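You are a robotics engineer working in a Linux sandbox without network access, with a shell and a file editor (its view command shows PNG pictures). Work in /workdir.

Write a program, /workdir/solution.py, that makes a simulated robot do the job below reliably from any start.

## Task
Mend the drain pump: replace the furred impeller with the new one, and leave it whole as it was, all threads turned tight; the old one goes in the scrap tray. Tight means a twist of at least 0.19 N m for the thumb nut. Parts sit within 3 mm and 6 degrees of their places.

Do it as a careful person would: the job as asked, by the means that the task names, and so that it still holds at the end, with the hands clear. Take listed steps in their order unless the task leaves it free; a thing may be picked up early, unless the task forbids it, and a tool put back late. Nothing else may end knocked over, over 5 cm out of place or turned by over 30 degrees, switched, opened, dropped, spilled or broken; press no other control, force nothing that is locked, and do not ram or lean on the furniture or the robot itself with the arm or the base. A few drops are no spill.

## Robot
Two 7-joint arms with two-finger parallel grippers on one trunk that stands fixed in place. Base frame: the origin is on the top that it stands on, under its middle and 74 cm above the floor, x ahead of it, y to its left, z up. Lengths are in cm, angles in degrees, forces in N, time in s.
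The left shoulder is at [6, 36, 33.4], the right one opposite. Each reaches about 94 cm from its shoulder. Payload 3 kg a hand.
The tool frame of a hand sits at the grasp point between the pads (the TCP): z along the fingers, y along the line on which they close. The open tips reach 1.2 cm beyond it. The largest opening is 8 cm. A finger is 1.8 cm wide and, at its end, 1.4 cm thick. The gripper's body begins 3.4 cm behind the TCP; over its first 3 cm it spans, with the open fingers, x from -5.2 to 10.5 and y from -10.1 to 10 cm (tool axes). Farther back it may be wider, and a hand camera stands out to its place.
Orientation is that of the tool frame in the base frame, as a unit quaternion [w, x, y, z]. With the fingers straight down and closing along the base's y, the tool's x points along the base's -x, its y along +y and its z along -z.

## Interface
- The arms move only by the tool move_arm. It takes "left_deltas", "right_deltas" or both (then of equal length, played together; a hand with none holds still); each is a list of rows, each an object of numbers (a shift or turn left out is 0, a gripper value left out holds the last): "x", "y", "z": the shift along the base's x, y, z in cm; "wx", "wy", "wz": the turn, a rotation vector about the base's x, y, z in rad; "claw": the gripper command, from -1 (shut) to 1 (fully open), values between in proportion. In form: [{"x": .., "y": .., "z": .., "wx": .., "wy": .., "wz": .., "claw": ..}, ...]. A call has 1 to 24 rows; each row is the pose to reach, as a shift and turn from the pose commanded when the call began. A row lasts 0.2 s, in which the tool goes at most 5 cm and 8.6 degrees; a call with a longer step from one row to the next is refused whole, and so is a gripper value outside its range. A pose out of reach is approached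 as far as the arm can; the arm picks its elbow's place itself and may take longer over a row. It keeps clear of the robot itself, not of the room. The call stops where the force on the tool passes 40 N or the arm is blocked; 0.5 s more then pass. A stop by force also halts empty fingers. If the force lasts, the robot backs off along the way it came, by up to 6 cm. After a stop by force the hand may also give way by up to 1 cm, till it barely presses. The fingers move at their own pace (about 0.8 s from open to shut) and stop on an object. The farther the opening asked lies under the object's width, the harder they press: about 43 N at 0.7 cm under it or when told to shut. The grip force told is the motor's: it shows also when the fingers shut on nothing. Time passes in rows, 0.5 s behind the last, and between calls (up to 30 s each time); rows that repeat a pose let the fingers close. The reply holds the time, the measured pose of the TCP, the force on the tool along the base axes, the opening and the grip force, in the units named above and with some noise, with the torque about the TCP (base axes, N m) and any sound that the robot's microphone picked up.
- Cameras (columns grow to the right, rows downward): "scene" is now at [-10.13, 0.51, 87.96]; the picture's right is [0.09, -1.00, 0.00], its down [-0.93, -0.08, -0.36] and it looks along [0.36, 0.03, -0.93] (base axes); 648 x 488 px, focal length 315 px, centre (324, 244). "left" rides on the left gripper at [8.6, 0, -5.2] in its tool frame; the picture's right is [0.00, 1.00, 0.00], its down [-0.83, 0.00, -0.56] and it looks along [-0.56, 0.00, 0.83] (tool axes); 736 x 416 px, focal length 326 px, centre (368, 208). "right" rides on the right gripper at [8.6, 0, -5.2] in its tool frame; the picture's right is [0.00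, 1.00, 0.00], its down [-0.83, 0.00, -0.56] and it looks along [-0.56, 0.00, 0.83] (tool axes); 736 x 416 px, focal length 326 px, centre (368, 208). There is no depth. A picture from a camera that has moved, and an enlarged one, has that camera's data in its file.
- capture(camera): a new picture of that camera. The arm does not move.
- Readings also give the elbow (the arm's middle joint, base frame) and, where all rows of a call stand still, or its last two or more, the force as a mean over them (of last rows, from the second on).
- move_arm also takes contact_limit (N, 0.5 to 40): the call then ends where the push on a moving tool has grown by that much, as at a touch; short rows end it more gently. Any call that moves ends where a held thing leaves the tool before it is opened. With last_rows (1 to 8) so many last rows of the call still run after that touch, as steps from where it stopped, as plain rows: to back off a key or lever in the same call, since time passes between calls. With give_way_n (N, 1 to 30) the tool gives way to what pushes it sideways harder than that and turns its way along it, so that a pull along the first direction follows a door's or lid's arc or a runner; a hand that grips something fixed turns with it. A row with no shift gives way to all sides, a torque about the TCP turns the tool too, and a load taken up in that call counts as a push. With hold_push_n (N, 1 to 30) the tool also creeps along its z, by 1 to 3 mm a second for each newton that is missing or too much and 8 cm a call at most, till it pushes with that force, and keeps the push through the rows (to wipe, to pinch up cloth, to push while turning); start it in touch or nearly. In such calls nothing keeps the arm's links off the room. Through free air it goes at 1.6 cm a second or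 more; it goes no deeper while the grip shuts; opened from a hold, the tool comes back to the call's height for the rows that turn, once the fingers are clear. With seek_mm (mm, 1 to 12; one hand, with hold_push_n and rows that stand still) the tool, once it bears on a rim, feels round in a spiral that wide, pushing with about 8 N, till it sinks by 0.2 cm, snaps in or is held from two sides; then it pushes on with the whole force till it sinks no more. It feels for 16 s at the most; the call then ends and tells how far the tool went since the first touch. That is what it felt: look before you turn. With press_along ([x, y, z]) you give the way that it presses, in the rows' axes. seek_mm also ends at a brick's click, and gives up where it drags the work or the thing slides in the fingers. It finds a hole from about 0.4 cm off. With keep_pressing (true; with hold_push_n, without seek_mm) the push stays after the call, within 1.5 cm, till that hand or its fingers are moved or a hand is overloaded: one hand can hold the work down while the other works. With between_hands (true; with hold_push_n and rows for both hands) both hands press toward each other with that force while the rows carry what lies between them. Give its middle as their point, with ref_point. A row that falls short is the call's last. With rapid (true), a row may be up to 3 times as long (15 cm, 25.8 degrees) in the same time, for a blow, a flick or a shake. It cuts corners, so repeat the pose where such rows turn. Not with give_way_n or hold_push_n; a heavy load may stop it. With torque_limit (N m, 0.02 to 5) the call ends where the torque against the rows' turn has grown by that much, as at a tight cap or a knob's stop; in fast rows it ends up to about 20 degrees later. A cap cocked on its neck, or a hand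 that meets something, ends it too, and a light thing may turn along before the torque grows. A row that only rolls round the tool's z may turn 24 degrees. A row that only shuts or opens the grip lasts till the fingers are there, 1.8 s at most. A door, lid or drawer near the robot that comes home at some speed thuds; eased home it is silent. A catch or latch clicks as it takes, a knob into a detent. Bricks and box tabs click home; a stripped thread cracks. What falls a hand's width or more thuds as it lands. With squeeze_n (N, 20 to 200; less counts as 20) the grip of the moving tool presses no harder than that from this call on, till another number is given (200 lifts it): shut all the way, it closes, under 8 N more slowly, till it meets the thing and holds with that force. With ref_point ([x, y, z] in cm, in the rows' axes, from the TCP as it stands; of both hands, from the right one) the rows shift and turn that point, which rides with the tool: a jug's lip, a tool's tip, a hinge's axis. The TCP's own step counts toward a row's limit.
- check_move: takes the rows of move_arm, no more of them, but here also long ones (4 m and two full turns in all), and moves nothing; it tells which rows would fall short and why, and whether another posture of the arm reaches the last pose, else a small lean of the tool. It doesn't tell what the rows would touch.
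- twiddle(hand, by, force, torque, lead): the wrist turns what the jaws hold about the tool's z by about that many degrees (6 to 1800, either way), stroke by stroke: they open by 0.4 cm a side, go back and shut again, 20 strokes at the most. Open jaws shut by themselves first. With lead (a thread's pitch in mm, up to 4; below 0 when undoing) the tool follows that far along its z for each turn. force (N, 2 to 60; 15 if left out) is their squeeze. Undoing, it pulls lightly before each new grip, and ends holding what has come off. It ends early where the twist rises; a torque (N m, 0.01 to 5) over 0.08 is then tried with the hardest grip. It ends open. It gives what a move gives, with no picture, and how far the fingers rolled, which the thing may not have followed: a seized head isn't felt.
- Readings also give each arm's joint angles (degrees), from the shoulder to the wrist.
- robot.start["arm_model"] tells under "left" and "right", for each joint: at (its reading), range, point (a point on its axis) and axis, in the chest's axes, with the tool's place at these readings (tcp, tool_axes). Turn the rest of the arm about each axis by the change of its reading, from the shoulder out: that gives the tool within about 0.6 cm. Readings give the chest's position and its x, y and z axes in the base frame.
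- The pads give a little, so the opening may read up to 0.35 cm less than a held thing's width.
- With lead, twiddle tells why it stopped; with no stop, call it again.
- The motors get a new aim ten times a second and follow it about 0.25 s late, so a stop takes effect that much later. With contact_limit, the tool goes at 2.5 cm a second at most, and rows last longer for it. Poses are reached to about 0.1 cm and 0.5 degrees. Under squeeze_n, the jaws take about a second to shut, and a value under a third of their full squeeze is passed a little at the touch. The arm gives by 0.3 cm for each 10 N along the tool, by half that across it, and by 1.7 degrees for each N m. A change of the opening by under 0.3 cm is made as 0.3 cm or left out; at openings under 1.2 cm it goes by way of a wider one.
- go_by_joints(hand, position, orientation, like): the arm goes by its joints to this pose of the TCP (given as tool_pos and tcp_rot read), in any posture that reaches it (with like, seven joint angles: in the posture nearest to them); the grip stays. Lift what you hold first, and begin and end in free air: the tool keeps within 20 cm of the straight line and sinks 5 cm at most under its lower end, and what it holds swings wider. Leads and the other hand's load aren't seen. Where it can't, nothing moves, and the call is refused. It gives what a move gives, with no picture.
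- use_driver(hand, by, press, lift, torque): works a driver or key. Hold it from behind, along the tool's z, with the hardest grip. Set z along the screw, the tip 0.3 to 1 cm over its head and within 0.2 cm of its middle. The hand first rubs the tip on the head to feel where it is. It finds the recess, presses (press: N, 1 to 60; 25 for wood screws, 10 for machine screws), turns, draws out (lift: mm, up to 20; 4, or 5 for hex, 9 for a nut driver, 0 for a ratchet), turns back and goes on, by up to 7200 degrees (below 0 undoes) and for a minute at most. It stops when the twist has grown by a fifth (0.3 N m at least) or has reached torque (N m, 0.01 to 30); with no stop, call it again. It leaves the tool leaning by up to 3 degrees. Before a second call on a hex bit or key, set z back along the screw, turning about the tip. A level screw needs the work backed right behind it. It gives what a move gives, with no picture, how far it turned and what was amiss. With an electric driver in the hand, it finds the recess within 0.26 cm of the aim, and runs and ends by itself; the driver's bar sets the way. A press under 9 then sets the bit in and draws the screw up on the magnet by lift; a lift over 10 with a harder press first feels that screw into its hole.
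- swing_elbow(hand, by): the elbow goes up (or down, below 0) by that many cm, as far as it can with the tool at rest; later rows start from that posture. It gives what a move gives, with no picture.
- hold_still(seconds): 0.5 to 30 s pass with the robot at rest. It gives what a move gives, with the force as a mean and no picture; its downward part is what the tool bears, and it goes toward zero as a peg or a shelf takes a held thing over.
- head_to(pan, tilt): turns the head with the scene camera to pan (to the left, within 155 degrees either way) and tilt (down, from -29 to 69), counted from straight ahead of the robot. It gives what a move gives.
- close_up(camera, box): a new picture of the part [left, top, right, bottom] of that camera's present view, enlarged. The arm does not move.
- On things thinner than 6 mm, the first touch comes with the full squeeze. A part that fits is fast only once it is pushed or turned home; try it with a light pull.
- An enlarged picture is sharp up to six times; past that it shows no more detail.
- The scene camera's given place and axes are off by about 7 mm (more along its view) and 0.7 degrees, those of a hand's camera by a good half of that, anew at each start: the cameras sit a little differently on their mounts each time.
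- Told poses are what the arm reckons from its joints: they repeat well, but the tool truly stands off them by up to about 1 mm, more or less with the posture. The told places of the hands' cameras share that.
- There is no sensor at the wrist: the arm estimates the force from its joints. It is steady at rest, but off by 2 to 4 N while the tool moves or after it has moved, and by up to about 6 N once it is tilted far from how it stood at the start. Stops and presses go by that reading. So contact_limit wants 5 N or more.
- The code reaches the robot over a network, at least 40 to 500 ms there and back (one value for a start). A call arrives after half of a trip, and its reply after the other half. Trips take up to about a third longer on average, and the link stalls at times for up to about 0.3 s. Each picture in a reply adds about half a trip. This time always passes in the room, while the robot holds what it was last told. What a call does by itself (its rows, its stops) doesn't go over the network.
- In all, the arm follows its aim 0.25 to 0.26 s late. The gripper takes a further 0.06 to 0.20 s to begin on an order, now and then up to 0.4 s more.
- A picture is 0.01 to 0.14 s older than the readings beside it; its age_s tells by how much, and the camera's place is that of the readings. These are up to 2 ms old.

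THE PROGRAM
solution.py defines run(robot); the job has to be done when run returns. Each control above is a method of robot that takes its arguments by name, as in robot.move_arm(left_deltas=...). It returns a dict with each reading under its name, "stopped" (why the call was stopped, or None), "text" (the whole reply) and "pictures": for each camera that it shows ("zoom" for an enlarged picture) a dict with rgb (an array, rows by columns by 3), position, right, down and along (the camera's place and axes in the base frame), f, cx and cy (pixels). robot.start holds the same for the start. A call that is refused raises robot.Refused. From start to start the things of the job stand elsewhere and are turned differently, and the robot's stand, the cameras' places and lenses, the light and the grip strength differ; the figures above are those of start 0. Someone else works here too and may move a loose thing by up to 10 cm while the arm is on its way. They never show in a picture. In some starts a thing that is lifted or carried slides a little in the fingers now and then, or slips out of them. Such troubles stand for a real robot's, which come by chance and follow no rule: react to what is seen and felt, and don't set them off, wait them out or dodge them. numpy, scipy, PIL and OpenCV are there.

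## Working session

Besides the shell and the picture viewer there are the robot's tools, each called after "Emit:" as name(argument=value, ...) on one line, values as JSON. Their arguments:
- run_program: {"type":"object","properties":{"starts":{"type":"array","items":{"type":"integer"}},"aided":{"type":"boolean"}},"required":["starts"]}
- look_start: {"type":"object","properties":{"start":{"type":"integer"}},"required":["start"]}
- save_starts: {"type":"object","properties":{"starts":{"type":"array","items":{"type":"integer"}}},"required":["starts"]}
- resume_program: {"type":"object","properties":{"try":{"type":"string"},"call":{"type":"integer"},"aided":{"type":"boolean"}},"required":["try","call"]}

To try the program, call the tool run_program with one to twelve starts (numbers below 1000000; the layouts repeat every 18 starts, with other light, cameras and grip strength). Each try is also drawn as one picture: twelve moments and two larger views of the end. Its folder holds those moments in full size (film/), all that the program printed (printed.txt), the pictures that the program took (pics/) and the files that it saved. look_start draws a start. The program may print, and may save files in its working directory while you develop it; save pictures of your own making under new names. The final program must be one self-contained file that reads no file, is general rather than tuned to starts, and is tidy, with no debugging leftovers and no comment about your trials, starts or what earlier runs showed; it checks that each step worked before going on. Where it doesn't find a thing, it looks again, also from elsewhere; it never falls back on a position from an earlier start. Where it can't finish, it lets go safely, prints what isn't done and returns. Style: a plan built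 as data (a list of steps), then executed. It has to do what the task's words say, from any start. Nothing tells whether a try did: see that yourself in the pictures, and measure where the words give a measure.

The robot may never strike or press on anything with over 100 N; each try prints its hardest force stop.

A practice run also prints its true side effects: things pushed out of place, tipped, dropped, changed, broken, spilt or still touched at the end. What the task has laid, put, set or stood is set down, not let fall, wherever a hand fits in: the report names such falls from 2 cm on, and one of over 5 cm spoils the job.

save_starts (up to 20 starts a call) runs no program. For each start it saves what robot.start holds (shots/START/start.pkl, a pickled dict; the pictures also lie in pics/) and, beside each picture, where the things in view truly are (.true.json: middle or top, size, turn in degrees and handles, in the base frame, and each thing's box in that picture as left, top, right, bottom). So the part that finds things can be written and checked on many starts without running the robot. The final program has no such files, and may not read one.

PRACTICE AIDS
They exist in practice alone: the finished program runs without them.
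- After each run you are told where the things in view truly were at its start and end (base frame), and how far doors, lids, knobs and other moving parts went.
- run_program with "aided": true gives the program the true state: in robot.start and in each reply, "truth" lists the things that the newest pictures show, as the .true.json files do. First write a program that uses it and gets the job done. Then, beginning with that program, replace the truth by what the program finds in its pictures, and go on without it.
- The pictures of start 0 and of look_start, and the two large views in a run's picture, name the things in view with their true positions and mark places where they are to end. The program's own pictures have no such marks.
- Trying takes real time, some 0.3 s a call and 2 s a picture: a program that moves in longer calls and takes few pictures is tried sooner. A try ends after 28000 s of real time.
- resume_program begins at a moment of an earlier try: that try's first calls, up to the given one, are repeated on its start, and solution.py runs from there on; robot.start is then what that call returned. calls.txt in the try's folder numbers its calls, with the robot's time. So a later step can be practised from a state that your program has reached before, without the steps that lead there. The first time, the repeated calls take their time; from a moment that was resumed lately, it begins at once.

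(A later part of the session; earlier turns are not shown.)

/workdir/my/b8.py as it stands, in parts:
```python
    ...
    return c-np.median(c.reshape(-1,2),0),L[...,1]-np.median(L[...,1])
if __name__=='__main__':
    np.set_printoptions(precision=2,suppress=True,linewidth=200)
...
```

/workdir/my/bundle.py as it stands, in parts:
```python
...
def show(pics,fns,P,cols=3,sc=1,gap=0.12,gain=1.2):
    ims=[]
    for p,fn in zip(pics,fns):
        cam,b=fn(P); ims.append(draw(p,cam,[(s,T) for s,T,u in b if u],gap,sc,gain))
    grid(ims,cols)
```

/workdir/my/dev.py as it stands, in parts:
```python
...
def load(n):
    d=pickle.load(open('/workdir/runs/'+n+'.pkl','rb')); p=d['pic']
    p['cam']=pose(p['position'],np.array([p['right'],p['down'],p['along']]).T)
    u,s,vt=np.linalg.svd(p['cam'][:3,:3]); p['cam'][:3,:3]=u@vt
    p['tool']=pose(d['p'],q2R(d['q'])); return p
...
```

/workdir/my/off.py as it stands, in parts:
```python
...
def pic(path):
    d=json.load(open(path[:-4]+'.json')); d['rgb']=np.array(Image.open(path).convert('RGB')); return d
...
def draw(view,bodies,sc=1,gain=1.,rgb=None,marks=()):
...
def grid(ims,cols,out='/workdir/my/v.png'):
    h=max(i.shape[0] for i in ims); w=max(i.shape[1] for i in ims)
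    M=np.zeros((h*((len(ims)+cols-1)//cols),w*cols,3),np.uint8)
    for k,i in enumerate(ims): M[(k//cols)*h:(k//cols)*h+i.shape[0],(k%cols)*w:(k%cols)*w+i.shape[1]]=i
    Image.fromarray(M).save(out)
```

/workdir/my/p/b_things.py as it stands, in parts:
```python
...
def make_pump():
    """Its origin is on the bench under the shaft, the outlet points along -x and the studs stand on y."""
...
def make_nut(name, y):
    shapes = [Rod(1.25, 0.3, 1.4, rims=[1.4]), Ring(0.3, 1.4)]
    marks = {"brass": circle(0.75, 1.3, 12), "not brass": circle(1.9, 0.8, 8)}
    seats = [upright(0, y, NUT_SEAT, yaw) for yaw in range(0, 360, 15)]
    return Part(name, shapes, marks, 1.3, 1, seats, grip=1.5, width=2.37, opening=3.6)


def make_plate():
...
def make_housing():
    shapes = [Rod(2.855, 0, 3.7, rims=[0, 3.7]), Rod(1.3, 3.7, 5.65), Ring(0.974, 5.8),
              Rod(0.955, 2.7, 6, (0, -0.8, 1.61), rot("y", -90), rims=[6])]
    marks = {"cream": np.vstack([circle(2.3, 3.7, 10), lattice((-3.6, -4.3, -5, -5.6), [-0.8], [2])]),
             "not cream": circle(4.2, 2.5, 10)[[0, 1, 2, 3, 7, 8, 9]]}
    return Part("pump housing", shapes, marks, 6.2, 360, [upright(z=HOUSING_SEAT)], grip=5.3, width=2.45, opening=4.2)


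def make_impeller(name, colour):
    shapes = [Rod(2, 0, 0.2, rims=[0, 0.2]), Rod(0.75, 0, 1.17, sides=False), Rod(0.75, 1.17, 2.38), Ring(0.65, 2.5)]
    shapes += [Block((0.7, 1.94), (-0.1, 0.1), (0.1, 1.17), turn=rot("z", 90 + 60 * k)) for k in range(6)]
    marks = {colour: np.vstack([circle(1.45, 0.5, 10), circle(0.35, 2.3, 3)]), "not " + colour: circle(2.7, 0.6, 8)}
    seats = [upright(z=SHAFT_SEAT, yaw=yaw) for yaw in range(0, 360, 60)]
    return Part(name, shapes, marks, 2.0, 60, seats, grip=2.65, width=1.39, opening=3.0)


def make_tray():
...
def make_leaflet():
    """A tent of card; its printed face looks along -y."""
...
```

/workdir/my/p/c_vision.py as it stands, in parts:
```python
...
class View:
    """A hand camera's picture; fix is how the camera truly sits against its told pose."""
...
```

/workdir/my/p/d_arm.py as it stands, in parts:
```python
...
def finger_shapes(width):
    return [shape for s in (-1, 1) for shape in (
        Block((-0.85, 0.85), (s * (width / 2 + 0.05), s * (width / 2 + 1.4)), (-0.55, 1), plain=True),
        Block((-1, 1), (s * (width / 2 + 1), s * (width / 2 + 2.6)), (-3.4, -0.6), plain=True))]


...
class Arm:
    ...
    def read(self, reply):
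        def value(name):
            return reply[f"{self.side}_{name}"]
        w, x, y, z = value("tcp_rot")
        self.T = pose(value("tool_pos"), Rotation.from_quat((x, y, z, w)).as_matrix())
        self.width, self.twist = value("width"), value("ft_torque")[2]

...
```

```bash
            part.offset = nudge(x) @ part.offset

    def choose(self, part, goals=None, carrier=None, wish=None):
        """The arm and tool pose with which to take a part so that it can be left at one of the goals; None if there is none."""
        tools = part.T @ part.grasps
        costs = {}
        for arm in self.arms:
            cost = self.effort_to_work(arm, tools, part, part.carrier) + 25 * (arm is not self.worker)
            if wish is not None:
                cost += np.abs(arm.angles(tools)[0] - wish) / 3
            open_ = np.isfinite(cost)
            if goals is not None and open_.any():
                there = (goals[:, None] @ part.grasps[open_]).reshape(-1, 4, 4)
                cost[open_] += self.effort_to_work(arm, there, part, carrier).reshape(len(goals), -1).min(0)
            costs[arm] = cost
        for arm in sorted(self.arms, key=lambda arm: costs[arm].min()):
            if np.isfinite(costs[arm]).any():
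                self.put_to_work(arm)
                best = self.easiest(arm, tools, costs[arm], HOVER)
                if best is not None:
                    return arm, part.grasps[best]
        return None

    def seize(self, part, goals=None, carrier=None, wish=None):
        """Close a hand on the part where it truly is, if possible in a way that serves the goals. Gives the arm."""
        for _ in range(5):
            choice = self.choose(part, goals, carrier, wish) or (goals is not None and self.choose(part))
            if not choice:
                raise Trouble(f"no hand can get at the {part.name}")
            arm, grasp = choice
            self.travel(arm, raised(part.T @ grasp, HOVER), part.opening)
            if part.carrier is self.pump:
                if not self.see_on_pump(arm.look(), part):
                    raise Trouble(f"the {part.name} isn't seen on the pump")
            elif not self.see_loose(arm.look(), part):
                self.search(part)
                continue
            tools = part.T @ part.grasps
            tool = tools[apart(tools, arm.aim)[1].argmin()]
            if part.symmetry < 360 and len(part.grasps) > 20:
                tool[:3, :3] = pointing_down(*np.round(arm.angles(arm.aim)[:2], 0))
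            length, angle = apart(raised(tool, HOVER), arm.aim)
            if length < 0.5 and angle < 8:
                break
        else:
            raise Trouble(f"the {part.name} isn't where it was seen")
        arm.move(stretch(arm.aim, raised(tool, HOVER)) + stretch(raised(tool, HOVER), raised(tool, 3.5), 1.5))
        if arm.feel_to(tool):
            raise Trouble(f"the fingers touched something on the way down to the {part.name}")
        view = arm.look()
        T, support = fit_body(view, part.shapes, part.T, self.bodies(part), (0.1, 0.1, 0.01, 0.1, 0.1, 2), tries=3)
        if support < SEEN or apart(T, part.T)[0] > 0.25:
            raise Trouble(f"the {part.name} isn't between the fingers")
        part.stand(T, part.carrier)
        arm.jaws(SHUT, squeeze_n=FULL_SQUEEZE)
        self.check_jaws(arm, part)
        return arm

    def lift(self, arm, part, pull):
        """Lift the part that the jaws have closed on, with no more than this pull. Closing has centred it between them."""
        held = inverse(arm.aim) @ part.T
        held[1, 3] = 0
        if len(part.grasps) < 20:
            held[:3, :3] = part.grasps[apart(part.grasps, inverse(held))[1].argmin()][:3, :3].T
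        clear = raised(arm.aim, HOVER)
        if arm.feel_to(raised(arm.aim, 2.5), pull):
            raise Trouble(f"the {part.name} doesn't come free")
        part.carrier, part.offset = arm, held
        arm.move(stretch(arm.aim, clear, 1.5))
        self.check_jaws(arm, part)

    def pick_up(self, part, goals=None, carrier=None):
        if not self.holder(part):
            self.lift(self.seize(part, goals, carrier), part, pull=38 if part.symmetry == 60 else 15)

    def bring_over(self, part, offsets, carrier, extra=None):
        """Hold the part over the easiest of these poses on a carrier (None: the bench), having looked at both.
        Gives the tool pose at which it would be there, or None if this hand can't take it to any."""
        arm, offsets = part.carrier, offsets.copy()

        def tools():
            return (carrier.T if carrier else np.eye(4)) @ offsets @ inverse(part.offset)

        for _ in range(6):
            cost = self.effort_to_work(arm, tools(), part, carrier) + (extra(tools()) if extra else 0)
            best = self.easiest(arm, tools(), cost, HOVER) if len(offsets) else None
            if best is None:
                return None
            self.travel(arm, raised(tools()[best], HOVER))
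            view = arm.look()
            self.check_hold(view, arm, part)
            if carrier is self.pump:
                self.refresh_pump(view)
            elif carrier is self.tray:
                if not self.see_loose(view, self.tray):
                    self.search(self.tray)
                    continue
            elif not self.is_bare([view], offsets[best:best + 1, :3, 3], part.radius + 1)[0]:
                offsets = offsets[apart(offsets, offsets[best])[0] > 2 * part.radius]
                continue
            length, angle = apart(raised(tools()[best], HOVER), arm.aim)
            if length < 0.6 and angle < 3:
                return tools()[best]
        raise Trouble(f"the {part.name} can't be brought over its place")

    def lower(self, part, tool, early=0.0):
        """Lower the held part till it touches, which should be with the tool at this pose or so much higher."""
        arm = part.carrier
        arm.move(stretch(arm.aim, raised(tool, HOVER)) + [raised(tool, HOVER)])
        arm.feel_to(raised(tool, early - 0.45), 6)
        self.check_jaws(arm, part)
        if arm.T[2, 3] - tool[2, 3] > early + 0.25:
            raise Trouble(f"the {part.name} catches on the way down")

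    def let_go(self, part, T, carrier):
        """Open the jaws, rise, and make sure that the part stays at this pose."""
        arm = self.worker
        part.stand(T, carrier)
        arm.jaws(NUT_LOOSE if part.symmetry == 1 else part.opening)
        arm.move(stretch(arm.aim, raised(arm.aim, HOVER), 1.5))
        view = arm.look()
        if not (self.see_on_pump(view, part) if carrier is self.pump else self.see_loose(view, part, reach=3)):
            raise Trouble(f"the {part.name} isn't seen where it was left")

    def set_down(self, part, offsets, carrier, extra=None):
        """Leave the held part at one of these poses; gives False if this hand can't take it to any."""
        tool = self.bring_over(part, offsets, carrier, extra)
        if tool is not None:
            self.lower(part, tool)
            self.let_go(part, tool @ part.offset, carrier)
        return tool is not None

    def set_aside(self, part, goals=None, carrier=None):
        """Leave the held part on the bench near the pump, where a hand that can take it on to the goals reaches it."""
        spots = self.free_spots(part)
        cost = apart(spots, self.pump.T)[0] / 4
        if goals is not None:
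            there = (goals[:, None] @ part.grasps).reshape(-1, 4, 4)
            onward = {arm: self.effort_to_work(arm, there, part, carrier) for arm in self.arms}
            arm = min(onward, key=lambda arm: onward[arm].min())
            grasp = part.grasps[onward[arm].argmin() % len(part.grasps)]
            cost += self.effort_to_work(arm, spots @ grasp, part, None).reshape(-1, 12).min(1).repeat(12)
        costs = dict(zip((spot.tobytes() for spot in spots), cost))
        if not self.set_down(part, spots, None, lambda tools: cost if len(tools) == len(cost) else 0):
            raise Trouble(f"there is no room to put the {part.name} down")

    def carry(self, part, offsets, carrier, extra=None):
        """Bring the part over one of these poses on a carrier, changing the grip on the bench if need be."""
        for _ in range(3):
            self.pick_up(part, carrier.T @ offsets, carrier)
            tool = self.bring_over(part, offsets, carrier, extra)
            if tool is not None:
                return tool
            self.set_aside(part, carrier.T @ offsets, carrier)
        raise Trouble(f"no grip takes the {part.name} to the {carrier.name}")

    # ---- turning nuts

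    def free_swing(self, nut):
        """The longest run of yaws through which the working hand can turn on a nut's stud."""
        arm, place = self.worker, apply(self.pump.T @ nut.seats[0], (0, 0, nut.grip))
        yaws = arm.easy_yaw(place) + np.arange(-150, 151, 5)
        tools = np.array([pose(place, pointing_down(yaw)) for yaw in yaws])
        free = np.isfinite(self.effort(arm, tools, NUT_LOOSE, (nut, self.pump), margin=1.0))
        runs = [list(run) for is_free, run in itertools.groupby(range(len(yaws)), free.__getitem__) if is_free]
        if not runs:
            raise Trouble(f"the hand has no room to turn the {nut.name}")
        longest = max(runs, key=len)
        return yaws[longest[0]], yaws[longest[-1]]

    def stroke_ends(self, nut):
        """The ends of the free swing as turns from the tool's present yaw, shortened to what the robot can follow."""
        arm, ends = self.worker, []
        for end, way in zip(self.free_swing(nut), (-1, 1)):
            turn = max(0, way * (end - arm.angles(arm.aim)[0]))
            poses = rolling(arm.aim, way * turn, step=13)
            reached = arm.rows_in_reach(poses)
            ends.append(way * turn * (1 if reached == len(poses) else max(0, reached - 1) / len(poses)))
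        if ends[1] - ends[0] < 25:
            arm.refused.append(arm.aim)
            raise Trouble(f"the hand has no room to turn the {nut.name}")
        return ends

    def is_threaded(self, arm):
        """Try the nut in the jaws with a light pull."""
        before, height = arm.aim, arm.T[2, 3]
        arm.move([raised(before, 0.25)] * 2)
        held_back = arm.T[2, 3] - height < 0.14
        if held_back:
            arm.move([before])
        return held_back

    def regrip(self, arm, nut, turn, squeeze):
        arm.jaws(NUT_LOOSE)
        arm.move(rolling(arm.aim, turn))
        arm.jaws(SHUT, squeeze_n=squeeze)
        self.check_jaws(arm, nut)

    def screw_down(self, arm, nut):
        """Turn the nut in the jaws down its stud till it bears; then on, to measure that it holds the twist."""
        low, high = self.stroke_ends(nut)
        stroke, turned = -low, 0
        lowest = apply(self.pump.T @ nut.seats[0], (0, 0, nut.grip))[2] - 0.05
        while turned < 2 * 360 * THREAD_LENGTH / THREAD_PITCH:
            start = arm.angles(arm.aim)[0]
            sink = np.clip(arm.aim[2, 3] - lowest, 0, THREAD_PITCH * stroke / 360)
            if arm.move(rolling(arm.aim, -stroke, -sink), torque_limit=0.22):
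                done = start - arm.angles(arm.aim)[0]
                self.regrip(arm, nut, high - low - stroke + done, NUT_SQUEEZE)
                test = min(30, high - low)
                arm.move(rolling(arm.aim, -test, step=5) + [raised(arm.aim, 0) @ upright(yaw=test)] * 2)
                twist = arm.twist
                arm.move([arm.aim] * 3, NUT_LOOSE)
                if twist - arm.twist > TIGHT:
                    return
                stroke = test
                self.regrip(arm, nut, test, NUT_SQUEEZE)
            else:
                self.regrip(arm, nut, high - low, NUT_SQUEEZE)
            turned, stroke = turned + stroke, high - low
        raise Trouble(f"the {nut.name} doesn't come tight")

    # ---- the steps

    def get_ready(self):
        if self.pump.offset is None or not self.carried_by(self.pump):
            self.survey()
        tools = self.pump.T @ np.array([pose((0, 0, NUT_SEAT), pointing_down(yaw)) for yaw in range(0, 360, 15)])
        self.put_to_work(min(self.arms, key=lambda arm: self.effort(arm, tools, 4, [self.pump]).clip(0, 30).mean()))

    def unscrew(self, nut):
        if nut.carrier is self.pump:
            arm = self.seize(nut, wish=np.mean(self.free_swing(nut)))
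            low, high = self.stroke_ends(nut)
            stroke, turned = high, 0
            top = apply(self.pump.T @ nut.seats[0], (0, 0, nut.grip + THREAD_LENGTH))[2]
            while True:
                rise = np.clip(top - arm.aim[2, 3], 0, THREAD_PITCH * stroke / 360)
                arm.move(rolling(arm.aim, stroke, rise))
                nut.offset = raised(nut.offset, rise)
                turned += stroke
                if top - arm.aim[2, 3] < THREAD_PITCH and not self.is_threaded(arm):
                    break
                if turned > 2 * 360 * THREAD_LENGTH / THREAD_PITCH:
                    raise Trouble(f"the {nut.name} doesn't come off")
                stroke = high - low
                self.regrip(arm, nut, -stroke, FULL_SQUEEZE)
            nut.stand(upright(*nut.T[:2, 3], arm.aim[2, 3] - nut.grip), self.pump)
            self.lift(arm, nut, pull=10)
        if self.holder(nut):
            self.set_aside(nut)

    def take_off(self, part):
        if part.carrier is self.pump:
            self.pick_up(part)
        if self.holder(part):
            self.set_aside(part)

    def scrap(self, part):
        if part.carrier is not self.tray:
            places = itertools.product((-2.4, 0, 2.4), (-0.9, 0, 0.9), [TRAY_FLOOR], range(0, 360, 30))
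            tool = self.carry(part, np.array([upright(*place) for place in places]), self.tray)
            self.lower(part, tool)
            self.let_go(part, tool @ part.offset, self.tray)

    def press_on(self, part):
        tool = self.carry(part, part.seats, self.pump)
        arm, goal = part.carrier, tool @ part.offset
        self.lower(part, tool, early=1.05)
        arm.move([arm.aim] * 12, hold_push_n=PRESS_HOME)
        short = arm.T[2, 3] - tool[2, 3]
        arm.move([raised(arm.aim, PRESS_HOME / 33)] * 2)
        if short > 0.15:
            raise Trouble(f"the {part.name} isn't home")
        self.let_go(part, goal, self.pump)

    def seat(self, part):
        tool = self.carry(part, part.seats, self.pump)
        self.lower(part, tool)
        self.let_go(part, tool @ part.offset, self.pump)

    def screw_on(self, nut):
        if nut.carrier is self.pump:
            arm = self.seize(nut, wish=np.mean(self.free_swing(nut)))
        else:
            def off_middle(tools):
                return np.abs(self.worker.angles(tools)[0] - np.mean(self.free_swing(nut))) / 3
            tool = self.carry(nut, nut.seats, self.pump, off_middle)
            arm = nut.carrier
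            self.lower(nut, tool, early=THREAD_LENGTH)
            nut.stand(arm.T @ nut.offset, self.pump)
            arm.move([raised(arm.aim, -0.12)], squeeze_n=NUT_SQUEEZE)
        self.screw_down(arm, nut)
        self.let_go(nut, self.pump.T @ nut.seats[0], self.pump)

    def look_at(self, thing):
        self.search(thing)

    def stand_clear(self):
        self.park(self.worker)

    def recover(self):
        """After trouble: let go of what isn't being carried, note a lost part, and rise clear."""
        arm = self.worker
        if arm is None:
            return
        for part in self.carried_by(arm):
            if arm.width < part.width - 0.3:
                part.stand(upright(*part.T[:2, 3]))
        if not self.carried_by(arm):
            arm.jaws(min(8, max(arm.width + 0.6, NUT_LOOSE)))
        arm.feel_to(raised(arm.aim, np.clip(22 - arm.aim[2, 3], 0, 8)), 15)


# ---------------------------------------------------------------- the plan

PLAN = [
    (Job.get_ready,),
    (Job.unscrew, "left nut"),
    (Job.unscrew, "right nut"),
    (Job.take_off, "clamp plate"),
    (Job.take_off, "pump housing"),
    (Job.look_at, "scrap tray"),
    (Job.scrap, "furred impeller"),
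    (Job.look_at, "new impeller"),
    (Job.press_on, "new impeller"),
    (Job.seat, "pump housing"),
    (Job.seat, "clamp plate"),
    (Job.screw_on, "left nut"),
    (Job.screw_on, "right nut"),
    (Job.stand_clear,),
]
ATTEMPTS = 4


def run(robot):
    job = Job(robot)
    for done, (action, *names) in enumerate(PLAN):
        for _ in range(ATTEMPTS):
            try:
                action(job, *(job.things[name] for name in names))
                break
            except (Trouble, robot.Refused) as trouble:
                print(f"{action.__name__} {' '.join(names)}: {trouble}")
                job.recover()
        else:
            print("Not done:", ", ".join(" ".join([step.__name__, *names]) for step, *names in PLAN[done:]))
            return
    print("The pump is mended.")
E
cat > my/t_log.py <<'E'
# ---- development hooks
import time as _time, pickle as _pickle
_LOG=open('log.txt','w'); _N=[0,0.0]
def _log(*a): print(f'[{_N[0]} {_N[1]:.0f}s]',*a,file=_LOG,flush=True)
def _p(T): return 'None' if T is None else f'({T[0,3]:.2f} {T[1,3]:.2f} {T[2,3]:.2f} y{yaw_of(T):.1f} l{float(lean_of(T)):.1f})'
class _Robot:
    def __init__(s,r): s._r=r; s.start=r.start; s.Refused=r.Refused
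    def __getattr__(s,n):
        f=getattr(s._r,n)
        def g(**k):
            o=f(**k); _N[0]+=1; _N[1]=o.get('time',_N[1])
            if n=='move_arm':
                h='left' if 'left_deltas' in k else 'right'; rows=k[h+'_deltas']; opt={a:b for a,b in k.items() if 'deltas' not in a}
                extra=[l for l in o['text'].split('\n') if not l.startswith(('left_','right_','time','chest','head','stop'))]
                _log('  mv',h[0],len(rows),opt or '',o[h+'_tool_pos'],'F',o.get(h+'_mean force',o[h+'_contact_force']),'Tz',o[h+'_ft_torque'][2],'w',o[h+'_width'],'g',o[h+'_gripper_force'],'j',o[h+'_joint angles'][2],o[h+'_joint angles'][6],(o['stopped'] or '')[:110],extra or '')
            elif n=='check_move' and 'short' in o['text']: _log('  ck',o['text'][:200].replace('\n',' '))
            elif n=='capture': _log('  pic')
            return o
        return g
def _wrap(owner,name,show):
    f=getattr(owner,name) if not isinstance(owner,dict) else owner[name]
    def g(*a,**k):
        t=_time.process_time(); r=f(*a,**k); _log(name,show(r,*a),f'cpu{_time.process_time()-t:.1f}'); return r
    g.__name__=name
    if isinstance(owner,dict): owner[name]=g
    else: setattr(owner,name,g)
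_wrap(globals(),'sweep',lambda r,t,*a:f'{t.name} {_p(r[0])} {r[1]:.2f}')
_wrap(globals(),'best_fit',lambda r,*a:f'{np.round(r[0],2).tolist()} {r[1]:.2f}')
for _n in ('see_on_pump','see_loose'): _wrap(Bench,_n,lambda r,s,v,t,*a:f'{t.name} {r} {_p(t.T)}')
_wrap(Bench,'refresh_pump',lambda r,s,*a:_p(s.pump.T))
_wrap(Bench,'calibrate',lambda r,s,a:f'{a.side} {_p(s.pump.T)} {a.fix[:3,3].round(3)} {Rotation.from_matrix(a.fix[:3,:3]).as_rotvec(degrees=True).round(3)}')
_wrap(Job,'check_hold',lambda r,s,v,a,p:f'{p.name} {_p(p.offset)}')
_wrap(Job,'choose',lambda r,s,p,*a:f'{p.name} {r and (r[0].side,np.round(r[0].angles(p.T@r[1])))}')
_wrap(Job,'stroke_ends',lambda r,*a:np.round(r))
_JOB=[]
_look0=Arm.look
def _look(s):
    v=_look0(s)
    if _JOB: _pickle.dump(dict(fix=s.fix,width=s.width,things={n:(t.T,getattr(t.carrier,'name',getattr(t.carrier,'side',None))) for n,t in _JOB[0].things.items() if t.offset is not None}),open(f'st{_N[0]:03d}.pkl','wb'))
    return v
Arm.look=_look
_init0=Job.__init__
def _init(s,r): _init0(s,r); _JOB.append(s)
Job.__init__=_init
_rec0=Job.recover
def _rec(s):
    import sys; _log('!!!! TROUBLE',sys.exc_info()[1]); _rec0(s)
Job.recover=_rec
def _step(f):
    def g(job,*a): _log('====',f.__name__,*[t.name for t in a]); return f(job,*a)
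    g.__name__=f.__name__; return g
PLAN[:]=[(_step(f),*n) for f,*n in PLAN]
_run0=run
def run(robot): _run0(_Robot(robot))
E
python3 my/make.py my/t_log.py && cat > my/o2.py <<'E'
from off import *
# pad calibration on the saved start pictures
for s in range(0,38,2):
    d=pickle.load(open(f'/workdir/shots/{s}/start.pkl','rb')); out=''
    for h in ('left','right'):
        v=View(d['pictures'][h],np.eye(4),finger_shapes(d[h+'_width'])); t0=time.time()
        x,sup=best_fit([(v,pad_edges(d[h+'_width']),lambda x:(v.told@nudge(x),v.tool),[])],(0.3,0.3,0.5,.01,.01,.01),40,.9)
        out+=f'{x[:3]} {sup:.2f} {time.time()-t0:.1f}s | '
    print(s,out)
E
python3 my/o2.py
```

```text
1273 lines
0 [-0.02  0.2   0.15] 1.00 0.0s | [-0.07 -0.03  0.91] 1.00 0.1s | 
2 [-0.18  0.15 -0.3 ] 1.00 0.0s | [-0.05  0.07  0.85] 0.92 0.0s | 
4 [ 0.15 -0.02 -0.74] 1.00 0.0s | [ 0.28  0.12 -0.32] 0.74 0.1s | 
6 [-0.31  0.53 -0.22] 0.93 0.1s | [-0.13  0.04  0.13] 0.76 0.1s | 
8 [ 0.02 -0.11  0.83] 0.92 0.0s | [-0.14 -0.38  0.84] 0.97 0.0s | 
10 [ 0.04  0.1  -0.11] 0.98 0.0s | [ 0.09 -0.23 -0.97] 0.97 0.1s | 
12 [0.4  0.13 0.26] 1.00 0.0s | [ 0.01 -0.01 -0.1 ] 1.00 0.0s | 
14 [ 0.05  0.01 -0.27] 1.00 0.0s | [-0.11 -0.11  0.05] 0.95 0.0s | 
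16 [ 0.   -0.07 -0.1 ] 0.98 0.0s | [-0.34 -0.32 -0.25] 1.00 0.0s | 
18 [-0.17 -0.2  -0.32] 1.00 0.1s | [-0.2  -0.38  1.07] 0.91 0.0s | 
20 [0.01 0.05 0.3 ] 1.00 0.0s | [ 0.28  0.14 -0.1 ] 0.57 0.2s | 
22 [ 0.25 -0.04  0.51] 0.91 0.0s | [-0.25 -0.22 -0.55] 1.00 0.1s | 
24 [-0.16  0.1  -0.25] 1.00 0.0s | [-0.27  0.03 -0.56] 0.81 0.1s | 
26 [ 0.22  0.04 -0.64] 1.00 0.0s | [ 0.26  0.09 -0.03] 0.93 0.0s | 
28 [ 0.02 -0.07  0.17] 0.98 0.0s | [ 0.16 -0.27  0.07] 0.95 0.1s | 
30 [ 0.29 -0.04  0.15] 1.00 0.1s | [ 0.1  -0.07 -0.38] 1.00 0.0s | 
32 [ 0.   -0.12 -0.22] 1.00 0.0s | [ 0.21 -0.02 -0.27] 1.00 0.0s | 
34 [ 0.49  0.23 -0.47] 1.00 0.0s | [0.01 0.04 0.53] 1.00 0.0s | 
36 [-0.03  0.26 -0.45] 1.00 0.1s | [ 0.08 -0.22  0.65] 1.00 0.0s | 
```

Emit:
run_program(starts=[1])

```text
start 1: the program ran to its end; ended at 315 s after 190 calls; force stops 0; side effects: dp housing is still touched; picture: runs/023_start1/film.png
truly, at the start (base frame, cm): new impeller middle [19.0, 18.6, 1.3], turned -126.0 degrees; pump housing middle [24.4, 2.0, 9.9], turned -90.0 degrees; clamp plate middle [26.0, 2.0, 11.6], turned -90.0 degrees; thumb nut middle [26.0, 6.6, 11.8], turned -90.0 degrees; thumb nut middle [26.0, -2.6, 11.8], turned -90.0 degrees; scrap tray top [36.2, 20.7, 0.4], turned -129.0 degrees; drain pump leaflet middle [58.0, 2.8, 13.3], turned -97.0 degrees
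truly, at the end (base frame, cm): new impeller middle [19.0, 18.6, 1.3], turned -126.0 degrees; pump housing middle [43.2, -26.6, 15.5], turned -147.0 degrees; clamp plate middle [26.1, 35.0, 0.9], turned -30.0 degrees; thumb nut middle [38.1, -4.1, 0.7], turned -124.0 degrees; thumb nut middle [35.0, -13.0, 0.7], turned 180.0 degrees; furred impeller middle [26.0, 2.0, 9.0], turned -90.0 degrees; scrap tray top [36.2, 20.7, 0.4], turned -129.0 degrees; pump spares box middle [59.0, -48.0, 6.0], turned -99.0 degrees; drain pump leaflet middle [58.0, 2.8, 13.3], turned -97.0 degrees
unscrew right nut: the right nut isn't seen where it was left
take_off pump housing: the pump housing doesn't sit in the jaws as it should
take_off pump housing: the pump housing doesn't sit in the jaws as it should
take_off pump housing: the pump housing doesn't sit in the jaws as it should
take_off pump housing: the pump housing doesn't sit in the jaws as it should
Not done: take_off pump housing, look_at scrap tray, scrap furred impeller, look_at new impeller, press_on new impeller, seat pump housing, seat clamp plate, screw_on left nut, screw_on right nut, stand_clear
```

```bash
cd /workdir && ls runs/023_start1 | head -5; grep -v '  mv' runs/023_start1/log.txt | cut -c1-190 | head -120
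```

```text
calls.txt
film
film.png
log.txt
pics
[0 0s] ==== get_ready
[4 7s]   pic
[6 10s]   pic
[8 13s]   pic
[10 15s]   pic
[12 18s]   pic
[14 20s]   pic
[14 20s] sweep leaflet (58.38 1.88 0.00 y-98.0 l0.0) 3.06 cpu4.1
[14 20s] sweep pump (26.00 1.75 0.00 y-1.0 l0.0) 4.53 cpu7.7
[14 20s] sweep scrap tray (36.62 20.62 0.00 y52.4 l0.0) 4.30 cpu1.3
[14 20s] sweep new impeller (18.90 18.45 0.00 y34.1 l0.0) 5.34 cpu1.1
[20 42s]   pic
[24 45s]   pic
[28 50s]   pic
[28 50s] best_fit [0.05, 0.15, 0.63, -0.0, -0.0, -0.0] 0.99 cpu0.1
[28 50s] sweep pump (26.38 1.50 0.00 y0.0 l0.0) 1.50 cpu0.5
[28 50s] best_fit [0.06, -0.01, 0.01, -0.09, -0.25, 0.1, -0.38, 0.51, -0.01, -0.04] 0.87 cpu0.4
[28 50s] best_fit [0.05, -0.02, 0.01, -0.12, -0.24, 0.08, 0.38, -0.51, 0.0, -0.06] 0.73 cpu0.4
[28 50s] calibrate right (26.00 2.01 -0.01 y-0.0 l0.0) [0.105 0.135 0.642] [-0.091 -0.252  0.095] cpu1.5
[28 50s] ==== unscrew left nut
[29 50s] choose left nut ('right', array([105.,  -0.,   0.])) cpu0.0
[32 55s]   pic
[32 55s] best_fit [-0.02, -0.0, -0.0, -0.0, 0.0, 0.01] 0.82 cpu0.0
[32 55s] refresh_pump (25.98 2.01 -0.01 y-0.0 l0.0) cpu0.0
[32 55s] best_fit [0.03, 0.01, -0.0, -0.04, -0.01, 0.0] 0.98 cpu0.0
[32 55s] see_on_pump left nut True (26.01 6.62 11.09 y-0.0 l0.0) cpu0.1
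[35 59s]   pic
[35 59s] best_fit [-0.0, 0.02, 0.0, -0.02, -0.01, -0.0] 0.93 cpu0.0
[38 60s] stroke_ends [-145.  155.] cpu0.0
[76 137s]   pic
[76 137s] best_fit [-0.25, 0.0, 0.14, -0.02, -1.24, -0.0] 0.99 cpu0.0
[76 137s] check_hold left nut (-0.20 0.00 1.64 y79.9 l1.3) cpu0.0
[81 144s]   pic
[81 144s] sweep left nut (37.96 -3.94 0.00 y6.0 l0.0) 1.00 cpu0.2
[81 144s] best_fit [0.1, -0.13, 0.0, 0.01, 0.01, -0.06] 0.98 cpu0.0
[81 144s] see_loose left nut True (38.07 -4.06 0.00 y-120.1 l0.0) cpu0.2
[81 144s] ==== unscrew right nut
[82 144s] choose right nut ('right', array([105.,  -0.,   0.])) cpu0.0
[85 147s]   pic
[85 147s] best_fit [0.0, 0.01, 0.0, 0.0, 0.0, -0.03] 0.92 cpu0.0
[85 147s] refresh_pump (25.99 2.02 -0.01 y-0.1 l0.0) cpu0.0
[85 147s] best_fit [0.02, 0.01, -0.0, -0.05, -0.0, 0.0] 0.98 cpu0.0
[85 147s] see_on_pump right nut True (26.00 -2.57 11.09 y-0.1 l0.0) cpu0.1
[88 151s]   pic
[88 151s] best_fit [-0.02, 0.06, 0.01, 0.04, 0.0, -0.0] 0.89 cpu0.0
[91 152s] stroke_ends [-151.  149.] cpu0.0
[130 231s]   pic
[130 231s] best_fit [-0.11, 0.0, 0.0, -0.11, -0.05, -0.0] 0.96 cpu0.0
[130 231s] check_hold right nut (0.01 0.00 1.50 y74.1 l0.1) cpu0.0
[135 238s]   pic
[135 238s] sweep right nut (34.87 -13.88 0.00 y-6.0 l0.0) 0.71 cpu0.2
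[135 238s] best_fit [0.12, 0.3, 0.0, 0.0, -0.0, 0.01] 0.53 cpu0.1
[135 238s] see_loose right nut False (34.99 -12.98 0.00 y180.0 l0.0) cpu0.3
[135 238s] !!!! TROUBLE the right nut isn't seen where it was left
[137 244s] ==== unscrew right nut
[137 244s] ==== take_off clamp plate
[138 244s] choose clamp plate ('right', array([90., -0.,  0.])) cpu0.0
[141 246s]   pic
[141 246s] best_fit [-0.0, 0.0, 0.0, -0.0, 0.0, -0.09] 0.83 cpu0.0
[141 246s] refresh_pump (25.99 2.02 -0.01 y-0.1 l0.0) cpu0.0
[141 246s] best_fit [0.09, 0.05, 0.02, 0.04, -0.06, 0.19] 0.92 cpu0.0
[141 246s] see_on_pump clamp plate True (26.08 2.07 10.71 y0.0 l0.1) cpu0.1
[144 250s]   pic
[144 250s] best_fit [0.01, 0.05, -0.03, 0.0, 0.03, -0.01] 0.89 cpu0.0
[151 259s]   pic
[151 259s] best_fit [-0.03, -0.0, 0.05, 0.14, -0.31, -0.34] 0.91 cpu0.0
[151 259s] check_hold clamp plate (-0.07 0.00 1.73 y-90.0 l0.0) cpu0.0
[155 266s]   pic
[155 266s] best_fit [-0.05, -0.02, 0.03, -0.4, 0.06, -0.09] 0.87 cpu0.0
[155 266s] check_hold clamp plate (-0.07 0.00 1.73 y-90.0 l0.0) cpu0.0
[160 273s]   pic
[160 273s] sweep clamp plate (26.05 35.01 0.00 y61.0 l0.0) 0.98 cpu0.3
[160 273s] best_fit [0.02, -0.03, -0.01, 0.0, -0.01, -0.83] 0.93 cpu0.0
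[160 273s] see_loose clamp plate True (26.08 35.01 -0.01 y60.2 l0.0) cpu0.3
[160 273s] ==== take_off pump housing
[161 273s] choose pump housing ('right', array([105.,  -0.,   0.])) cpu0.0
[164 278s]   pic
[164 278s] best_fit [0.02, -0.0, 0.0, -0.0, 0.0, 0.02] 0.87 cpu0.0
[164 278s] refresh_pump (26.01 2.02 -0.01 y-0.1 l0.0) cpu0.0
[164 278s] best_fit [0.01, -0.0, 0.01, -0.09, -0.04, 0.17] 0.96 cpu0.0
[164 278s] see_on_pump pump housing True (26.02 2.01 7.00 y0.0 l0.1) cpu0.1
[167 282s]   pic
[167 282s] best_fit [-0.01, -0.01, -0.01, -0.0, -0.06, -0.15] 0.92 cpu0.0
[174 291s]   pic
[174 291s] best_fit [-0.26, 0.0, -0.14, 0.03, 2.63, 0.49] 0.44 cpu0.2
[174 291s] !!!! TROUBLE the pump housing doesn't sit in the jaws as it should
[175 295s] ==== take_off pump housing
[179 297s]   pic
[179 297s] best_fit [-0.16, 0.01, 0.32, 0.05, 1.52, -0.19] 0.43 cpu0.2
[179 297s] !!!! TROUBLE the pump housing doesn't sit in the jaws as it should
[180 302s] ==== take_off pump housing
[184 304s]   pic
[184 304s] best_fit [-0.33, 0.01, 0.2, -0.1, 4.03, -1.01] 0.42 cpu0.2
[184 304s] !!!! TROUBLE the pump housing doesn't sit in the jaws as it should
[185 308s] ==== take_off pump housing
[189 310s]   pic
[189 310s] best_fit [-0.25, 0.01, 0.34, -0.03, 2.95, 0.08] 0.47 cpu0.2
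[189 310s] !!!! TROUBLE the pump housing doesn't sit in the jaws as it should
```

```bash
cd /workdir && cat > my/show.py <<'E'
"""show.py run cols call[:bodies] ...: pictures of a try with the beliefs (before the picture was used) drawn in"""
from off import *
import os
def state(run,call):
    st=pickle.load(open(f'runs/{run}/st{call:03d}.pkl','rb')); f=glob.glob(f'runs/{run}/pics/{call:03d}_*.png')[0]
    p=pic(f); v=View(p,st['fix'],finger_shapes(st['width']))
    things={t.name:t for t in (make_pump(),make_tray(),make_leaflet(),make_nut('left nut',4.6),make_nut('right nut',-4.6),make_plate(),make_housing(),make_impeller('furred impeller','tan'),make_impeller('new impeller','blue'))}
    for n,(T,c) in st['things'].items(): things[n].offset=T; things[n].on=c
    return v,p['rgb'],{n:t for n,t in things.items() if t.offset is not None},st
if __name__=='__main__':
    ims=[]
    for c in sys.argv[3:]:
        v,rgb,th,_=state(sys.argv[1],int(c)); sc=float(os.environ.get('SC',1))
        im=draw(v,[] if os.environ.get('RAW') else [t.body for t in th.values()],sc=sc,rgb=rgb,gain=float(os.environ.get('GAIN',1.2))); cv2.putText(im,c,(5,20),0,.7,(255,255,0),2); ims.append(im)
    grid(ims,int(sys.argv[2]))
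E
python3 my/show.py 023_start1 2 76 135 167 174; grep -n '' runs/023_start1/log.txt | sed -n '44,56p;76,106p' | cut -c1-200
```

```text
44:[36 60s]   mv r 1 {'squeeze_n': 200} [26.02, 6.57, 12.6] F [-2.15, -0.48, 1.3] Tz -0.02 w 2.41 g 40.5 j -1.4 -40.7  ["right joints allow a turn about the tool's z of: [160.0, -170.0]"]
45:[38 60s] stroke_ends [-145.  155.] cpu0.0
46:[39 62s]   mv r 7  [26.02, 6.67, 12.67] F [-0.2, 0.2, 2.5] Tz 0.01 w 2.41 g 41.7 j 15.5 -191.5  ["right joints allow a turn about the tool's z of: [320.0, -20.0]"]
47:[40 64s]   mv r 1  [26.02, 6.66, 12.66] F [-0.01, 0.94, 1.86] Tz -0.01 w 2.99 g 0.1 j 15.5 -191.3  ["right joints allow a turn about the tool's z of: [320.0, -20.0]"]
48:[41 67s]   mv r 14  [26.08, 6.58, 12.63] F [0.1, -0.3, -0.9] Tz -0.02 w 2.99 g 0.0 j -13.4 101.6  ["right joints allow a turn about the tool's z of: [20.0, -320.0]"]
49:[42 68s]   mv r 1 {'squeeze_n': 200} [26.05, 6.56, 12.61] F [-0.33, -0.44, -0.53] Tz -0.02 w 2.41 g 41.0 j -13.3 101.4  ["right joints allow a turn about the tool's z of: [20.0, -320.0]"]
50:[43 71s]   mv r 14  [26.0, 6.58, 12.7] F [-0.6, -0.9, -3.0] Tz 0.0 w 2.41 g 40.6 j 17.1 -191.4  ["right joints allow a turn about the tool's z of: [320.0, -20.0]"]
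51:[44 73s]   mv r 1  [26.0, 6.58, 12.69] F [-0.55, -1.24, -3.01] Tz 0.02 w 2.99 g 0.1 j 17.1 -191.5  ["right joints allow a turn about the tool's z of: [320.0, -20.0]"]
52:[45 76s]   mv r 14  [26.03, 6.59, 12.73] F [-0.5, -2.2, 0.6] Tz 0.1 w 2.99 g 0.0 j -15.7 102.1  ["right joints allow a turn about the tool's z of: [20.0, -320.0]"]
53:[46 77s]   mv r 1 {'squeeze_n': 200} [26.03, 6.62, 12.73] F [-0.17, -1.89, 0.59] Tz 0.1 w 2.41 g 41.5 j -15.6 101.4  ["right joints allow a turn about the tool's z of: [20.0, -320.0]"]
54:[47 80s]   mv r 14  [26.02, 6.58, 12.81] F [1.3, 1.6, -1.5] Tz -0.09 w 2.41 g 41.5 j 15.4 -191.7  ["right joints allow a turn about the tool's z of: [320.0, -20.0]"]
55:[48 81s]   mv r 1  [26.02, 6.58, 12.81] F [1.02, 1.37, -1.28] Tz -0.07 w 2.99 g 0.0 j 15.4 -191.2  ["right joints allow a turn about the tool's z of: [320.0, -20.0]"]
56:[49 85s]   mv r 14  [26.02, 6.59, 12.8] F [0.2, 0.8, -0.5] Tz -0.06 w 2.99 g 0.0 j -12.8 102.4  ["right joints allow a turn about the tool's z of: [20.0, -320.0]"]
76:[69 128s]   mv r 14  [26.04, 6.55, 13.2] F [1.1, 0.0, 1.0] Tz -0.05 w 2.41 g 40.9 j 17.0 -191.9  ["right joints allow a turn about the tool's z of: [320.0, -20.0]"]
77:[70 128s]   mv r 2  [26.03, 6.55, 13.38] F [1.0, -0.3, -0.9] Tz -0.04 w 2.41 g 41.0 j 17.0 -191.9  ["right joints allow a turn about the tool's z of: [320.0, -20.0]"]
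78:[71 130s]   mv r 7 {'contact_limit': 10} [26.01, 6.59, 15.88] F [-1.3, 0.4, -2.5] Tz 0.0 w 2.41 g 40.6 j 17.8 -193.5  ["right joints allow a turn about the tool's z of: [310.0, -10.0]"]
79:[72 132s]   mv r 3  [26.02, 6.57, 19.4] F [-0.8, 0.4, -2.0] Tz 0.0 w 2.41 g 40.4 j 18.3 -195.4  ["right joints allow a turn about the tool's z of: [310.0, -10.0]"]
80:[75 137s]   mv r 18  [37.89, -3.91, 7.46] F [-0.1, 0.9, -0.3] Tz 0.04 w 2.38 g 41.0 j -1.8 -95.6  ["right joints allow a turn about the tool's z of: [260.0, -160.0]"]
81:[76 137s]   pic
82:[76 137s] best_fit [-0.25, 0.0, 0.14, -0.02, -1.24, -0.0] 0.99 cpu0.0
83:[76 137s] check_hold left nut (-0.20 0.00 1.64 y79.9 l1.3) cpu0.0
84:[77 138s]   mv r 2  [38.06, -4.1, 7.68] F [0.3, 1.6, -1.4] Tz 0.02 w 2.38 g 41.3 j -3.2 -93.4  ["right joints allow a turn about the tool's z of: [260.0, -160.0]"]
85:[78 142s]   mv r 15 {'contact_limit': 6} [38.06, -4.04, 1.53] F [0.2, -0.8, -0.1] Tz 0.09 w 2.38 g 41.3 j -2.1 -93.1 stopped in row 15 (right hand): the force on the tool changed by as much as was 
86:[79 142s]   mv r 1  [38.06, -4.04, 1.52] F [0.0, -0.96, 0.47] Tz 0.09 w 2.96 g 0.1 j -2.1 -93.1  ["right joints allow a turn about the tool's z of: [260.0, -160.0]"]
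87:[80 144s]   mv r 4  [38.04, -4.07, 7.48] F [0.3, 0.3, -0.5] Tz -0.07 w 2.96 g 0.1 j -1.8 -92.7  ["right joints allow a turn about the tool's z of: [260.0, -160.0]"]
88:[81 144s]   pic
89:[81 144s] sweep left nut (37.96 -3.94 0.00 y6.0 l0.0) 1.00 cpu0.2
90:[81 144s] best_fit [0.1, -0.13, 0.0, 0.01, 0.01, -0.06] 0.98 cpu0.0
91:[81 144s] see_loose left nut True (38.07 -4.06 0.00 y-120.1 l0.0) cpu0.2
92:[81 144s] ==== unscrew right nut
93:[82 144s] choose right nut ('right', array([105.,  -0.,   0.])) cpu0.0
94:[84 147s]   mv r 8  [26.01, -2.63, 18.56] F [-0.6, -1.6, -0.9] Tz -0.06 w 3.57 g 0.1 j 3.7 -47.0  ["right joints allow a turn about the tool's z of: [170.0, -170.0]"]
95:[85 147s]   pic
96:[85 147s] best_fit [0.0, 0.01, 0.0, 0.0, 0.0, -0.03] 0.92 cpu0.0
97:[85 147s] refresh_pump (25.99 2.02 -0.01 y-0.1 l0.0) cpu0.0
98:[85 147s] best_fit [0.02, 0.01, -0.0, -0.05, -0.0, 0.0] 0.98 cpu0.0
99:[85 147s] see_on_pump right nut True (26.00 -2.57 11.09 y-0.1 l0.0) cpu0.1
100:[86 148s]   mv r 3  [26.01, -2.52, 16.12] F [-0.2, -0.6, 2.2] Tz 0.01 w 3.57 g 0.2 j 4.0 -46.8  ["right joints allow a turn about the tool's z of: [170.0, -170.0]"]
101:[87 151s]   mv r 10 {'contact_limit': 8.0} [26.03, -2.52, 12.57] F [0.7, 0.1, 2.0] Tz -0.06 w 3.57 g 0.0 j 4.3 -46.2  ["right joints allow a turn about the tool's z of: [160.0, -160.0]"]
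102:[88 151s]   pic
103:[88 151s] best_fit [-0.02, 0.06, 0.01, 0.04, 0.0, -0.0] 0.89 cpu0.0
104:[89 152s]   mv r 1 {'squeeze_n': 200} [25.99, -2.54, 12.57] F [-0.43, -0.29, 2.37] Tz -0.13 w 2.41 g 40.9 j 4.3 -46.2  ["right joints allow a turn about the tool's z of: [160.0, -160.0]"]
105:[91 152s] stroke_ends [-151.  149.] cpu0.0
106:[92 154s]   mv r 7  [26.03, -2.64, 12.59] F [0.2, -6.4, 1.2] Tz -0.03 w 2.41 g 41.2 j 3.0 -195.6  ["right joints allow a turn about the tool's z of: [310.0, -10.0]"]Traceback (most recent call last):
  File "/workdir/my/show.py", line 13, in <module>
    v,rgb,th,_=state(sys.argv[1],int(c)); sc=float(os.environ.get('SC',1))
               ~~~~~^^^^^^^^^^^^^^^^^^^^
  File "/workdir/my/show.py", line 5, in state
    st=pickle.load(open(f'runs/{run}/st{call:03d}.pkl','rb')); f=glob.glob(f'runs/{run}/pics/{call:03d}_*.png')[0]
                                                                 ~~~~~~~~~~~~~~~~~~~~~~~~~~~~~~~~~~~~~~~~~~~~~~^^^
IndexError: list index out of range
```

View /workdir/my/v.png

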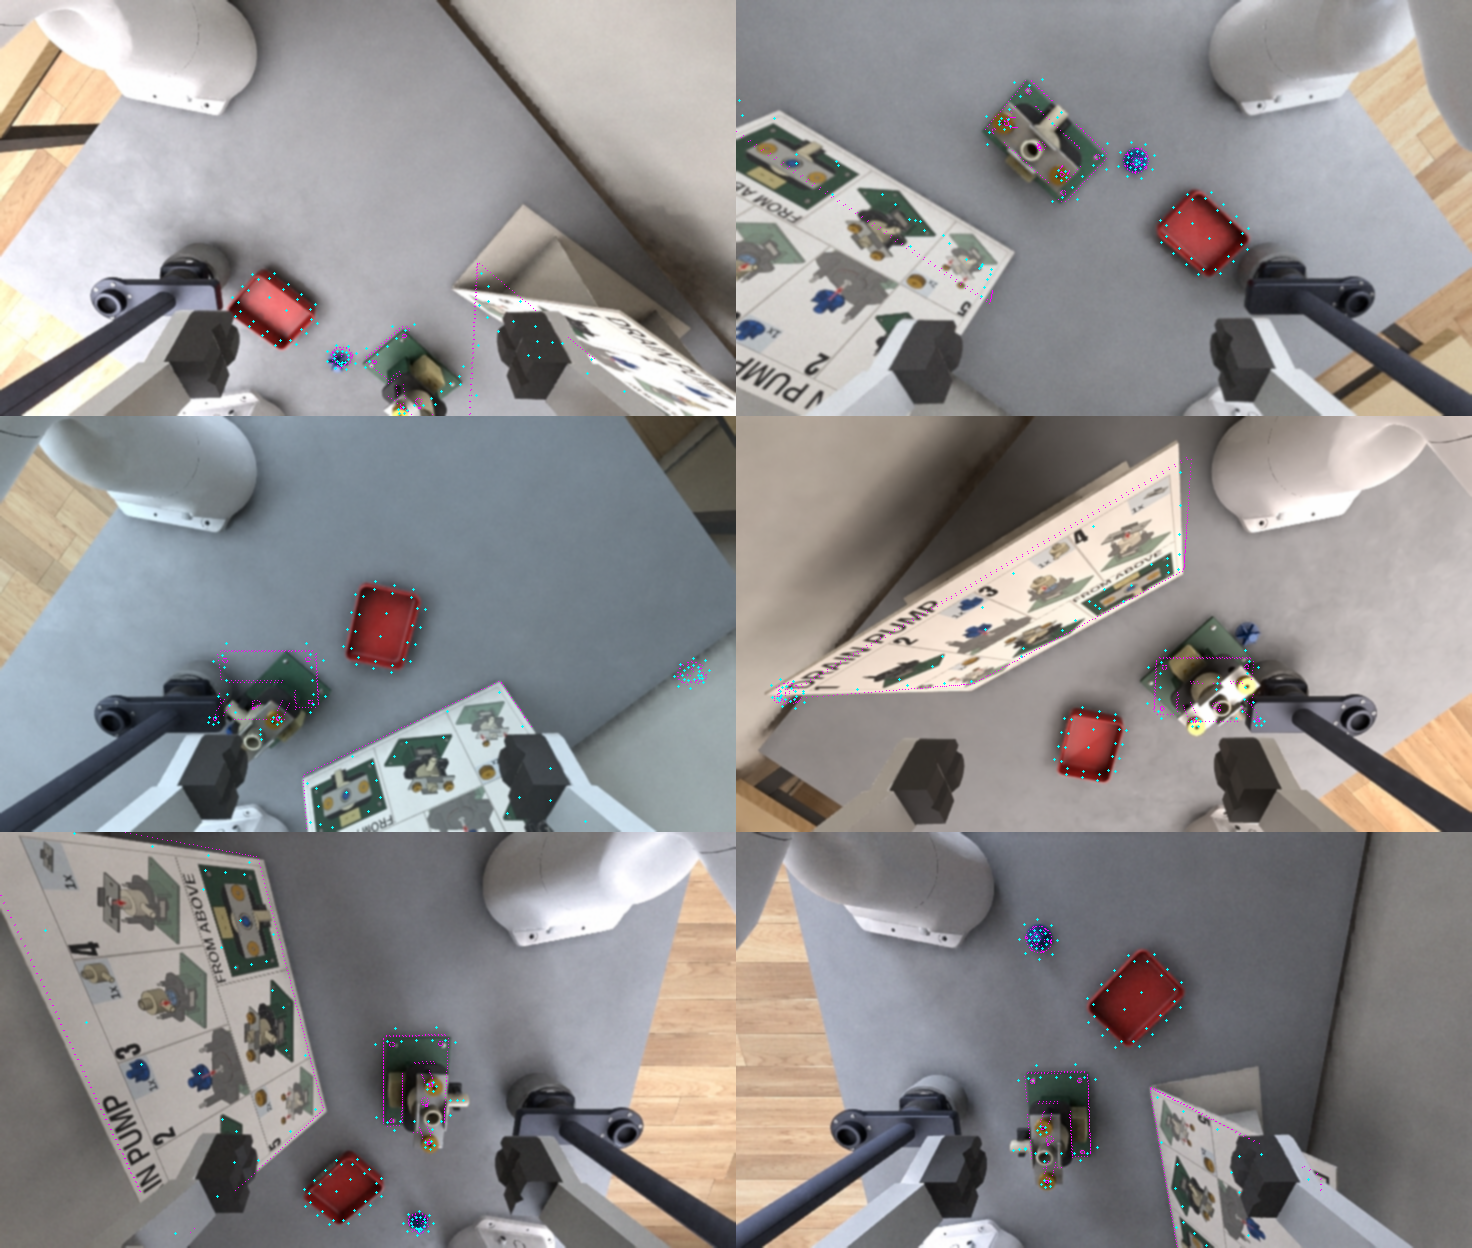

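```bash
cd /workdir && ls runs/023_start1/pics | grep png | tr '\n' ' '; ls runs/023_start1 | grep ^st | tr '\n' ' '; sed -n '14,24p' runs/023_start1/calls.txt
```

```text
000_left.png 000_right.png 000_scene.png 005_right.png 008_right.png 010_right.png 012_left.png 015_left.png 017_left.png 025_right.png 030_right.png 035_right.png 040_right.png 043_right.png 096_right.png 101_right.png 106_right.png 109_right.png 159_right.png 164_right.png 171_right.png 174_right.png 182_right.png 186_right.png 192_right.png 196_right.png 199_right.png 207_right.png 212_right.png 217_right.png 223_right.png st004.pkl st006.pkl st008.pkl st010.pkl st012.pkl st014.pkl st020.pkl st024.pkl st028.pkl st032.pkl st035.pkl st076.pkl st081.pkl st085.pkl st088.pkl st130.pkl st135.pkl st141.pkl st144.pkl st151.pkl st155.pkl st160.pkl st164.pkl st167.pkl st174.pkl st179.pkl st184.pkl st189.pkl 14 20.0 s capture
15 33.9 s check_move
16 39.1 s move_arm
17 39.2 s check_move
18 39.3 s check_move
19 41.9 s move_arm
20 42.0 s capture
21 42.2 s check_move
22 42.3 s check_move
23 45.3 s move_arm
24 45.4 s capture
```

```bash
cd /workdir && python3 - <<'E'
s=open('my/show.py').read()
s=s.replace("""f=glob.glob(f'runs/{run}/pics/{call:03d}_*.png')[0]""","""sts=sorted(int(os.path.basename(x)[2:-4]) for x in glob.glob(f'runs/{run}/st*.pkl')); fs=sorted((x for x in glob.glob(f'runs/{run}/pics/*.png') if '/000_' not in x),key=lambda x:int(os.path.basename(x).split('_')[0])); f=fs[sts.index(call)-len(sts)]""")
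open('my/show.py','w').write(s)
s=open('my/t_log.py').read()
s=s.replace("'head','stop'))]","'head','stop','right joints','left joints'))]")
open('my/t_log.py','w').write(s)
E
python3 my/show.py 023_start1 2 76 135 167 174
```

```text
(no output)
```

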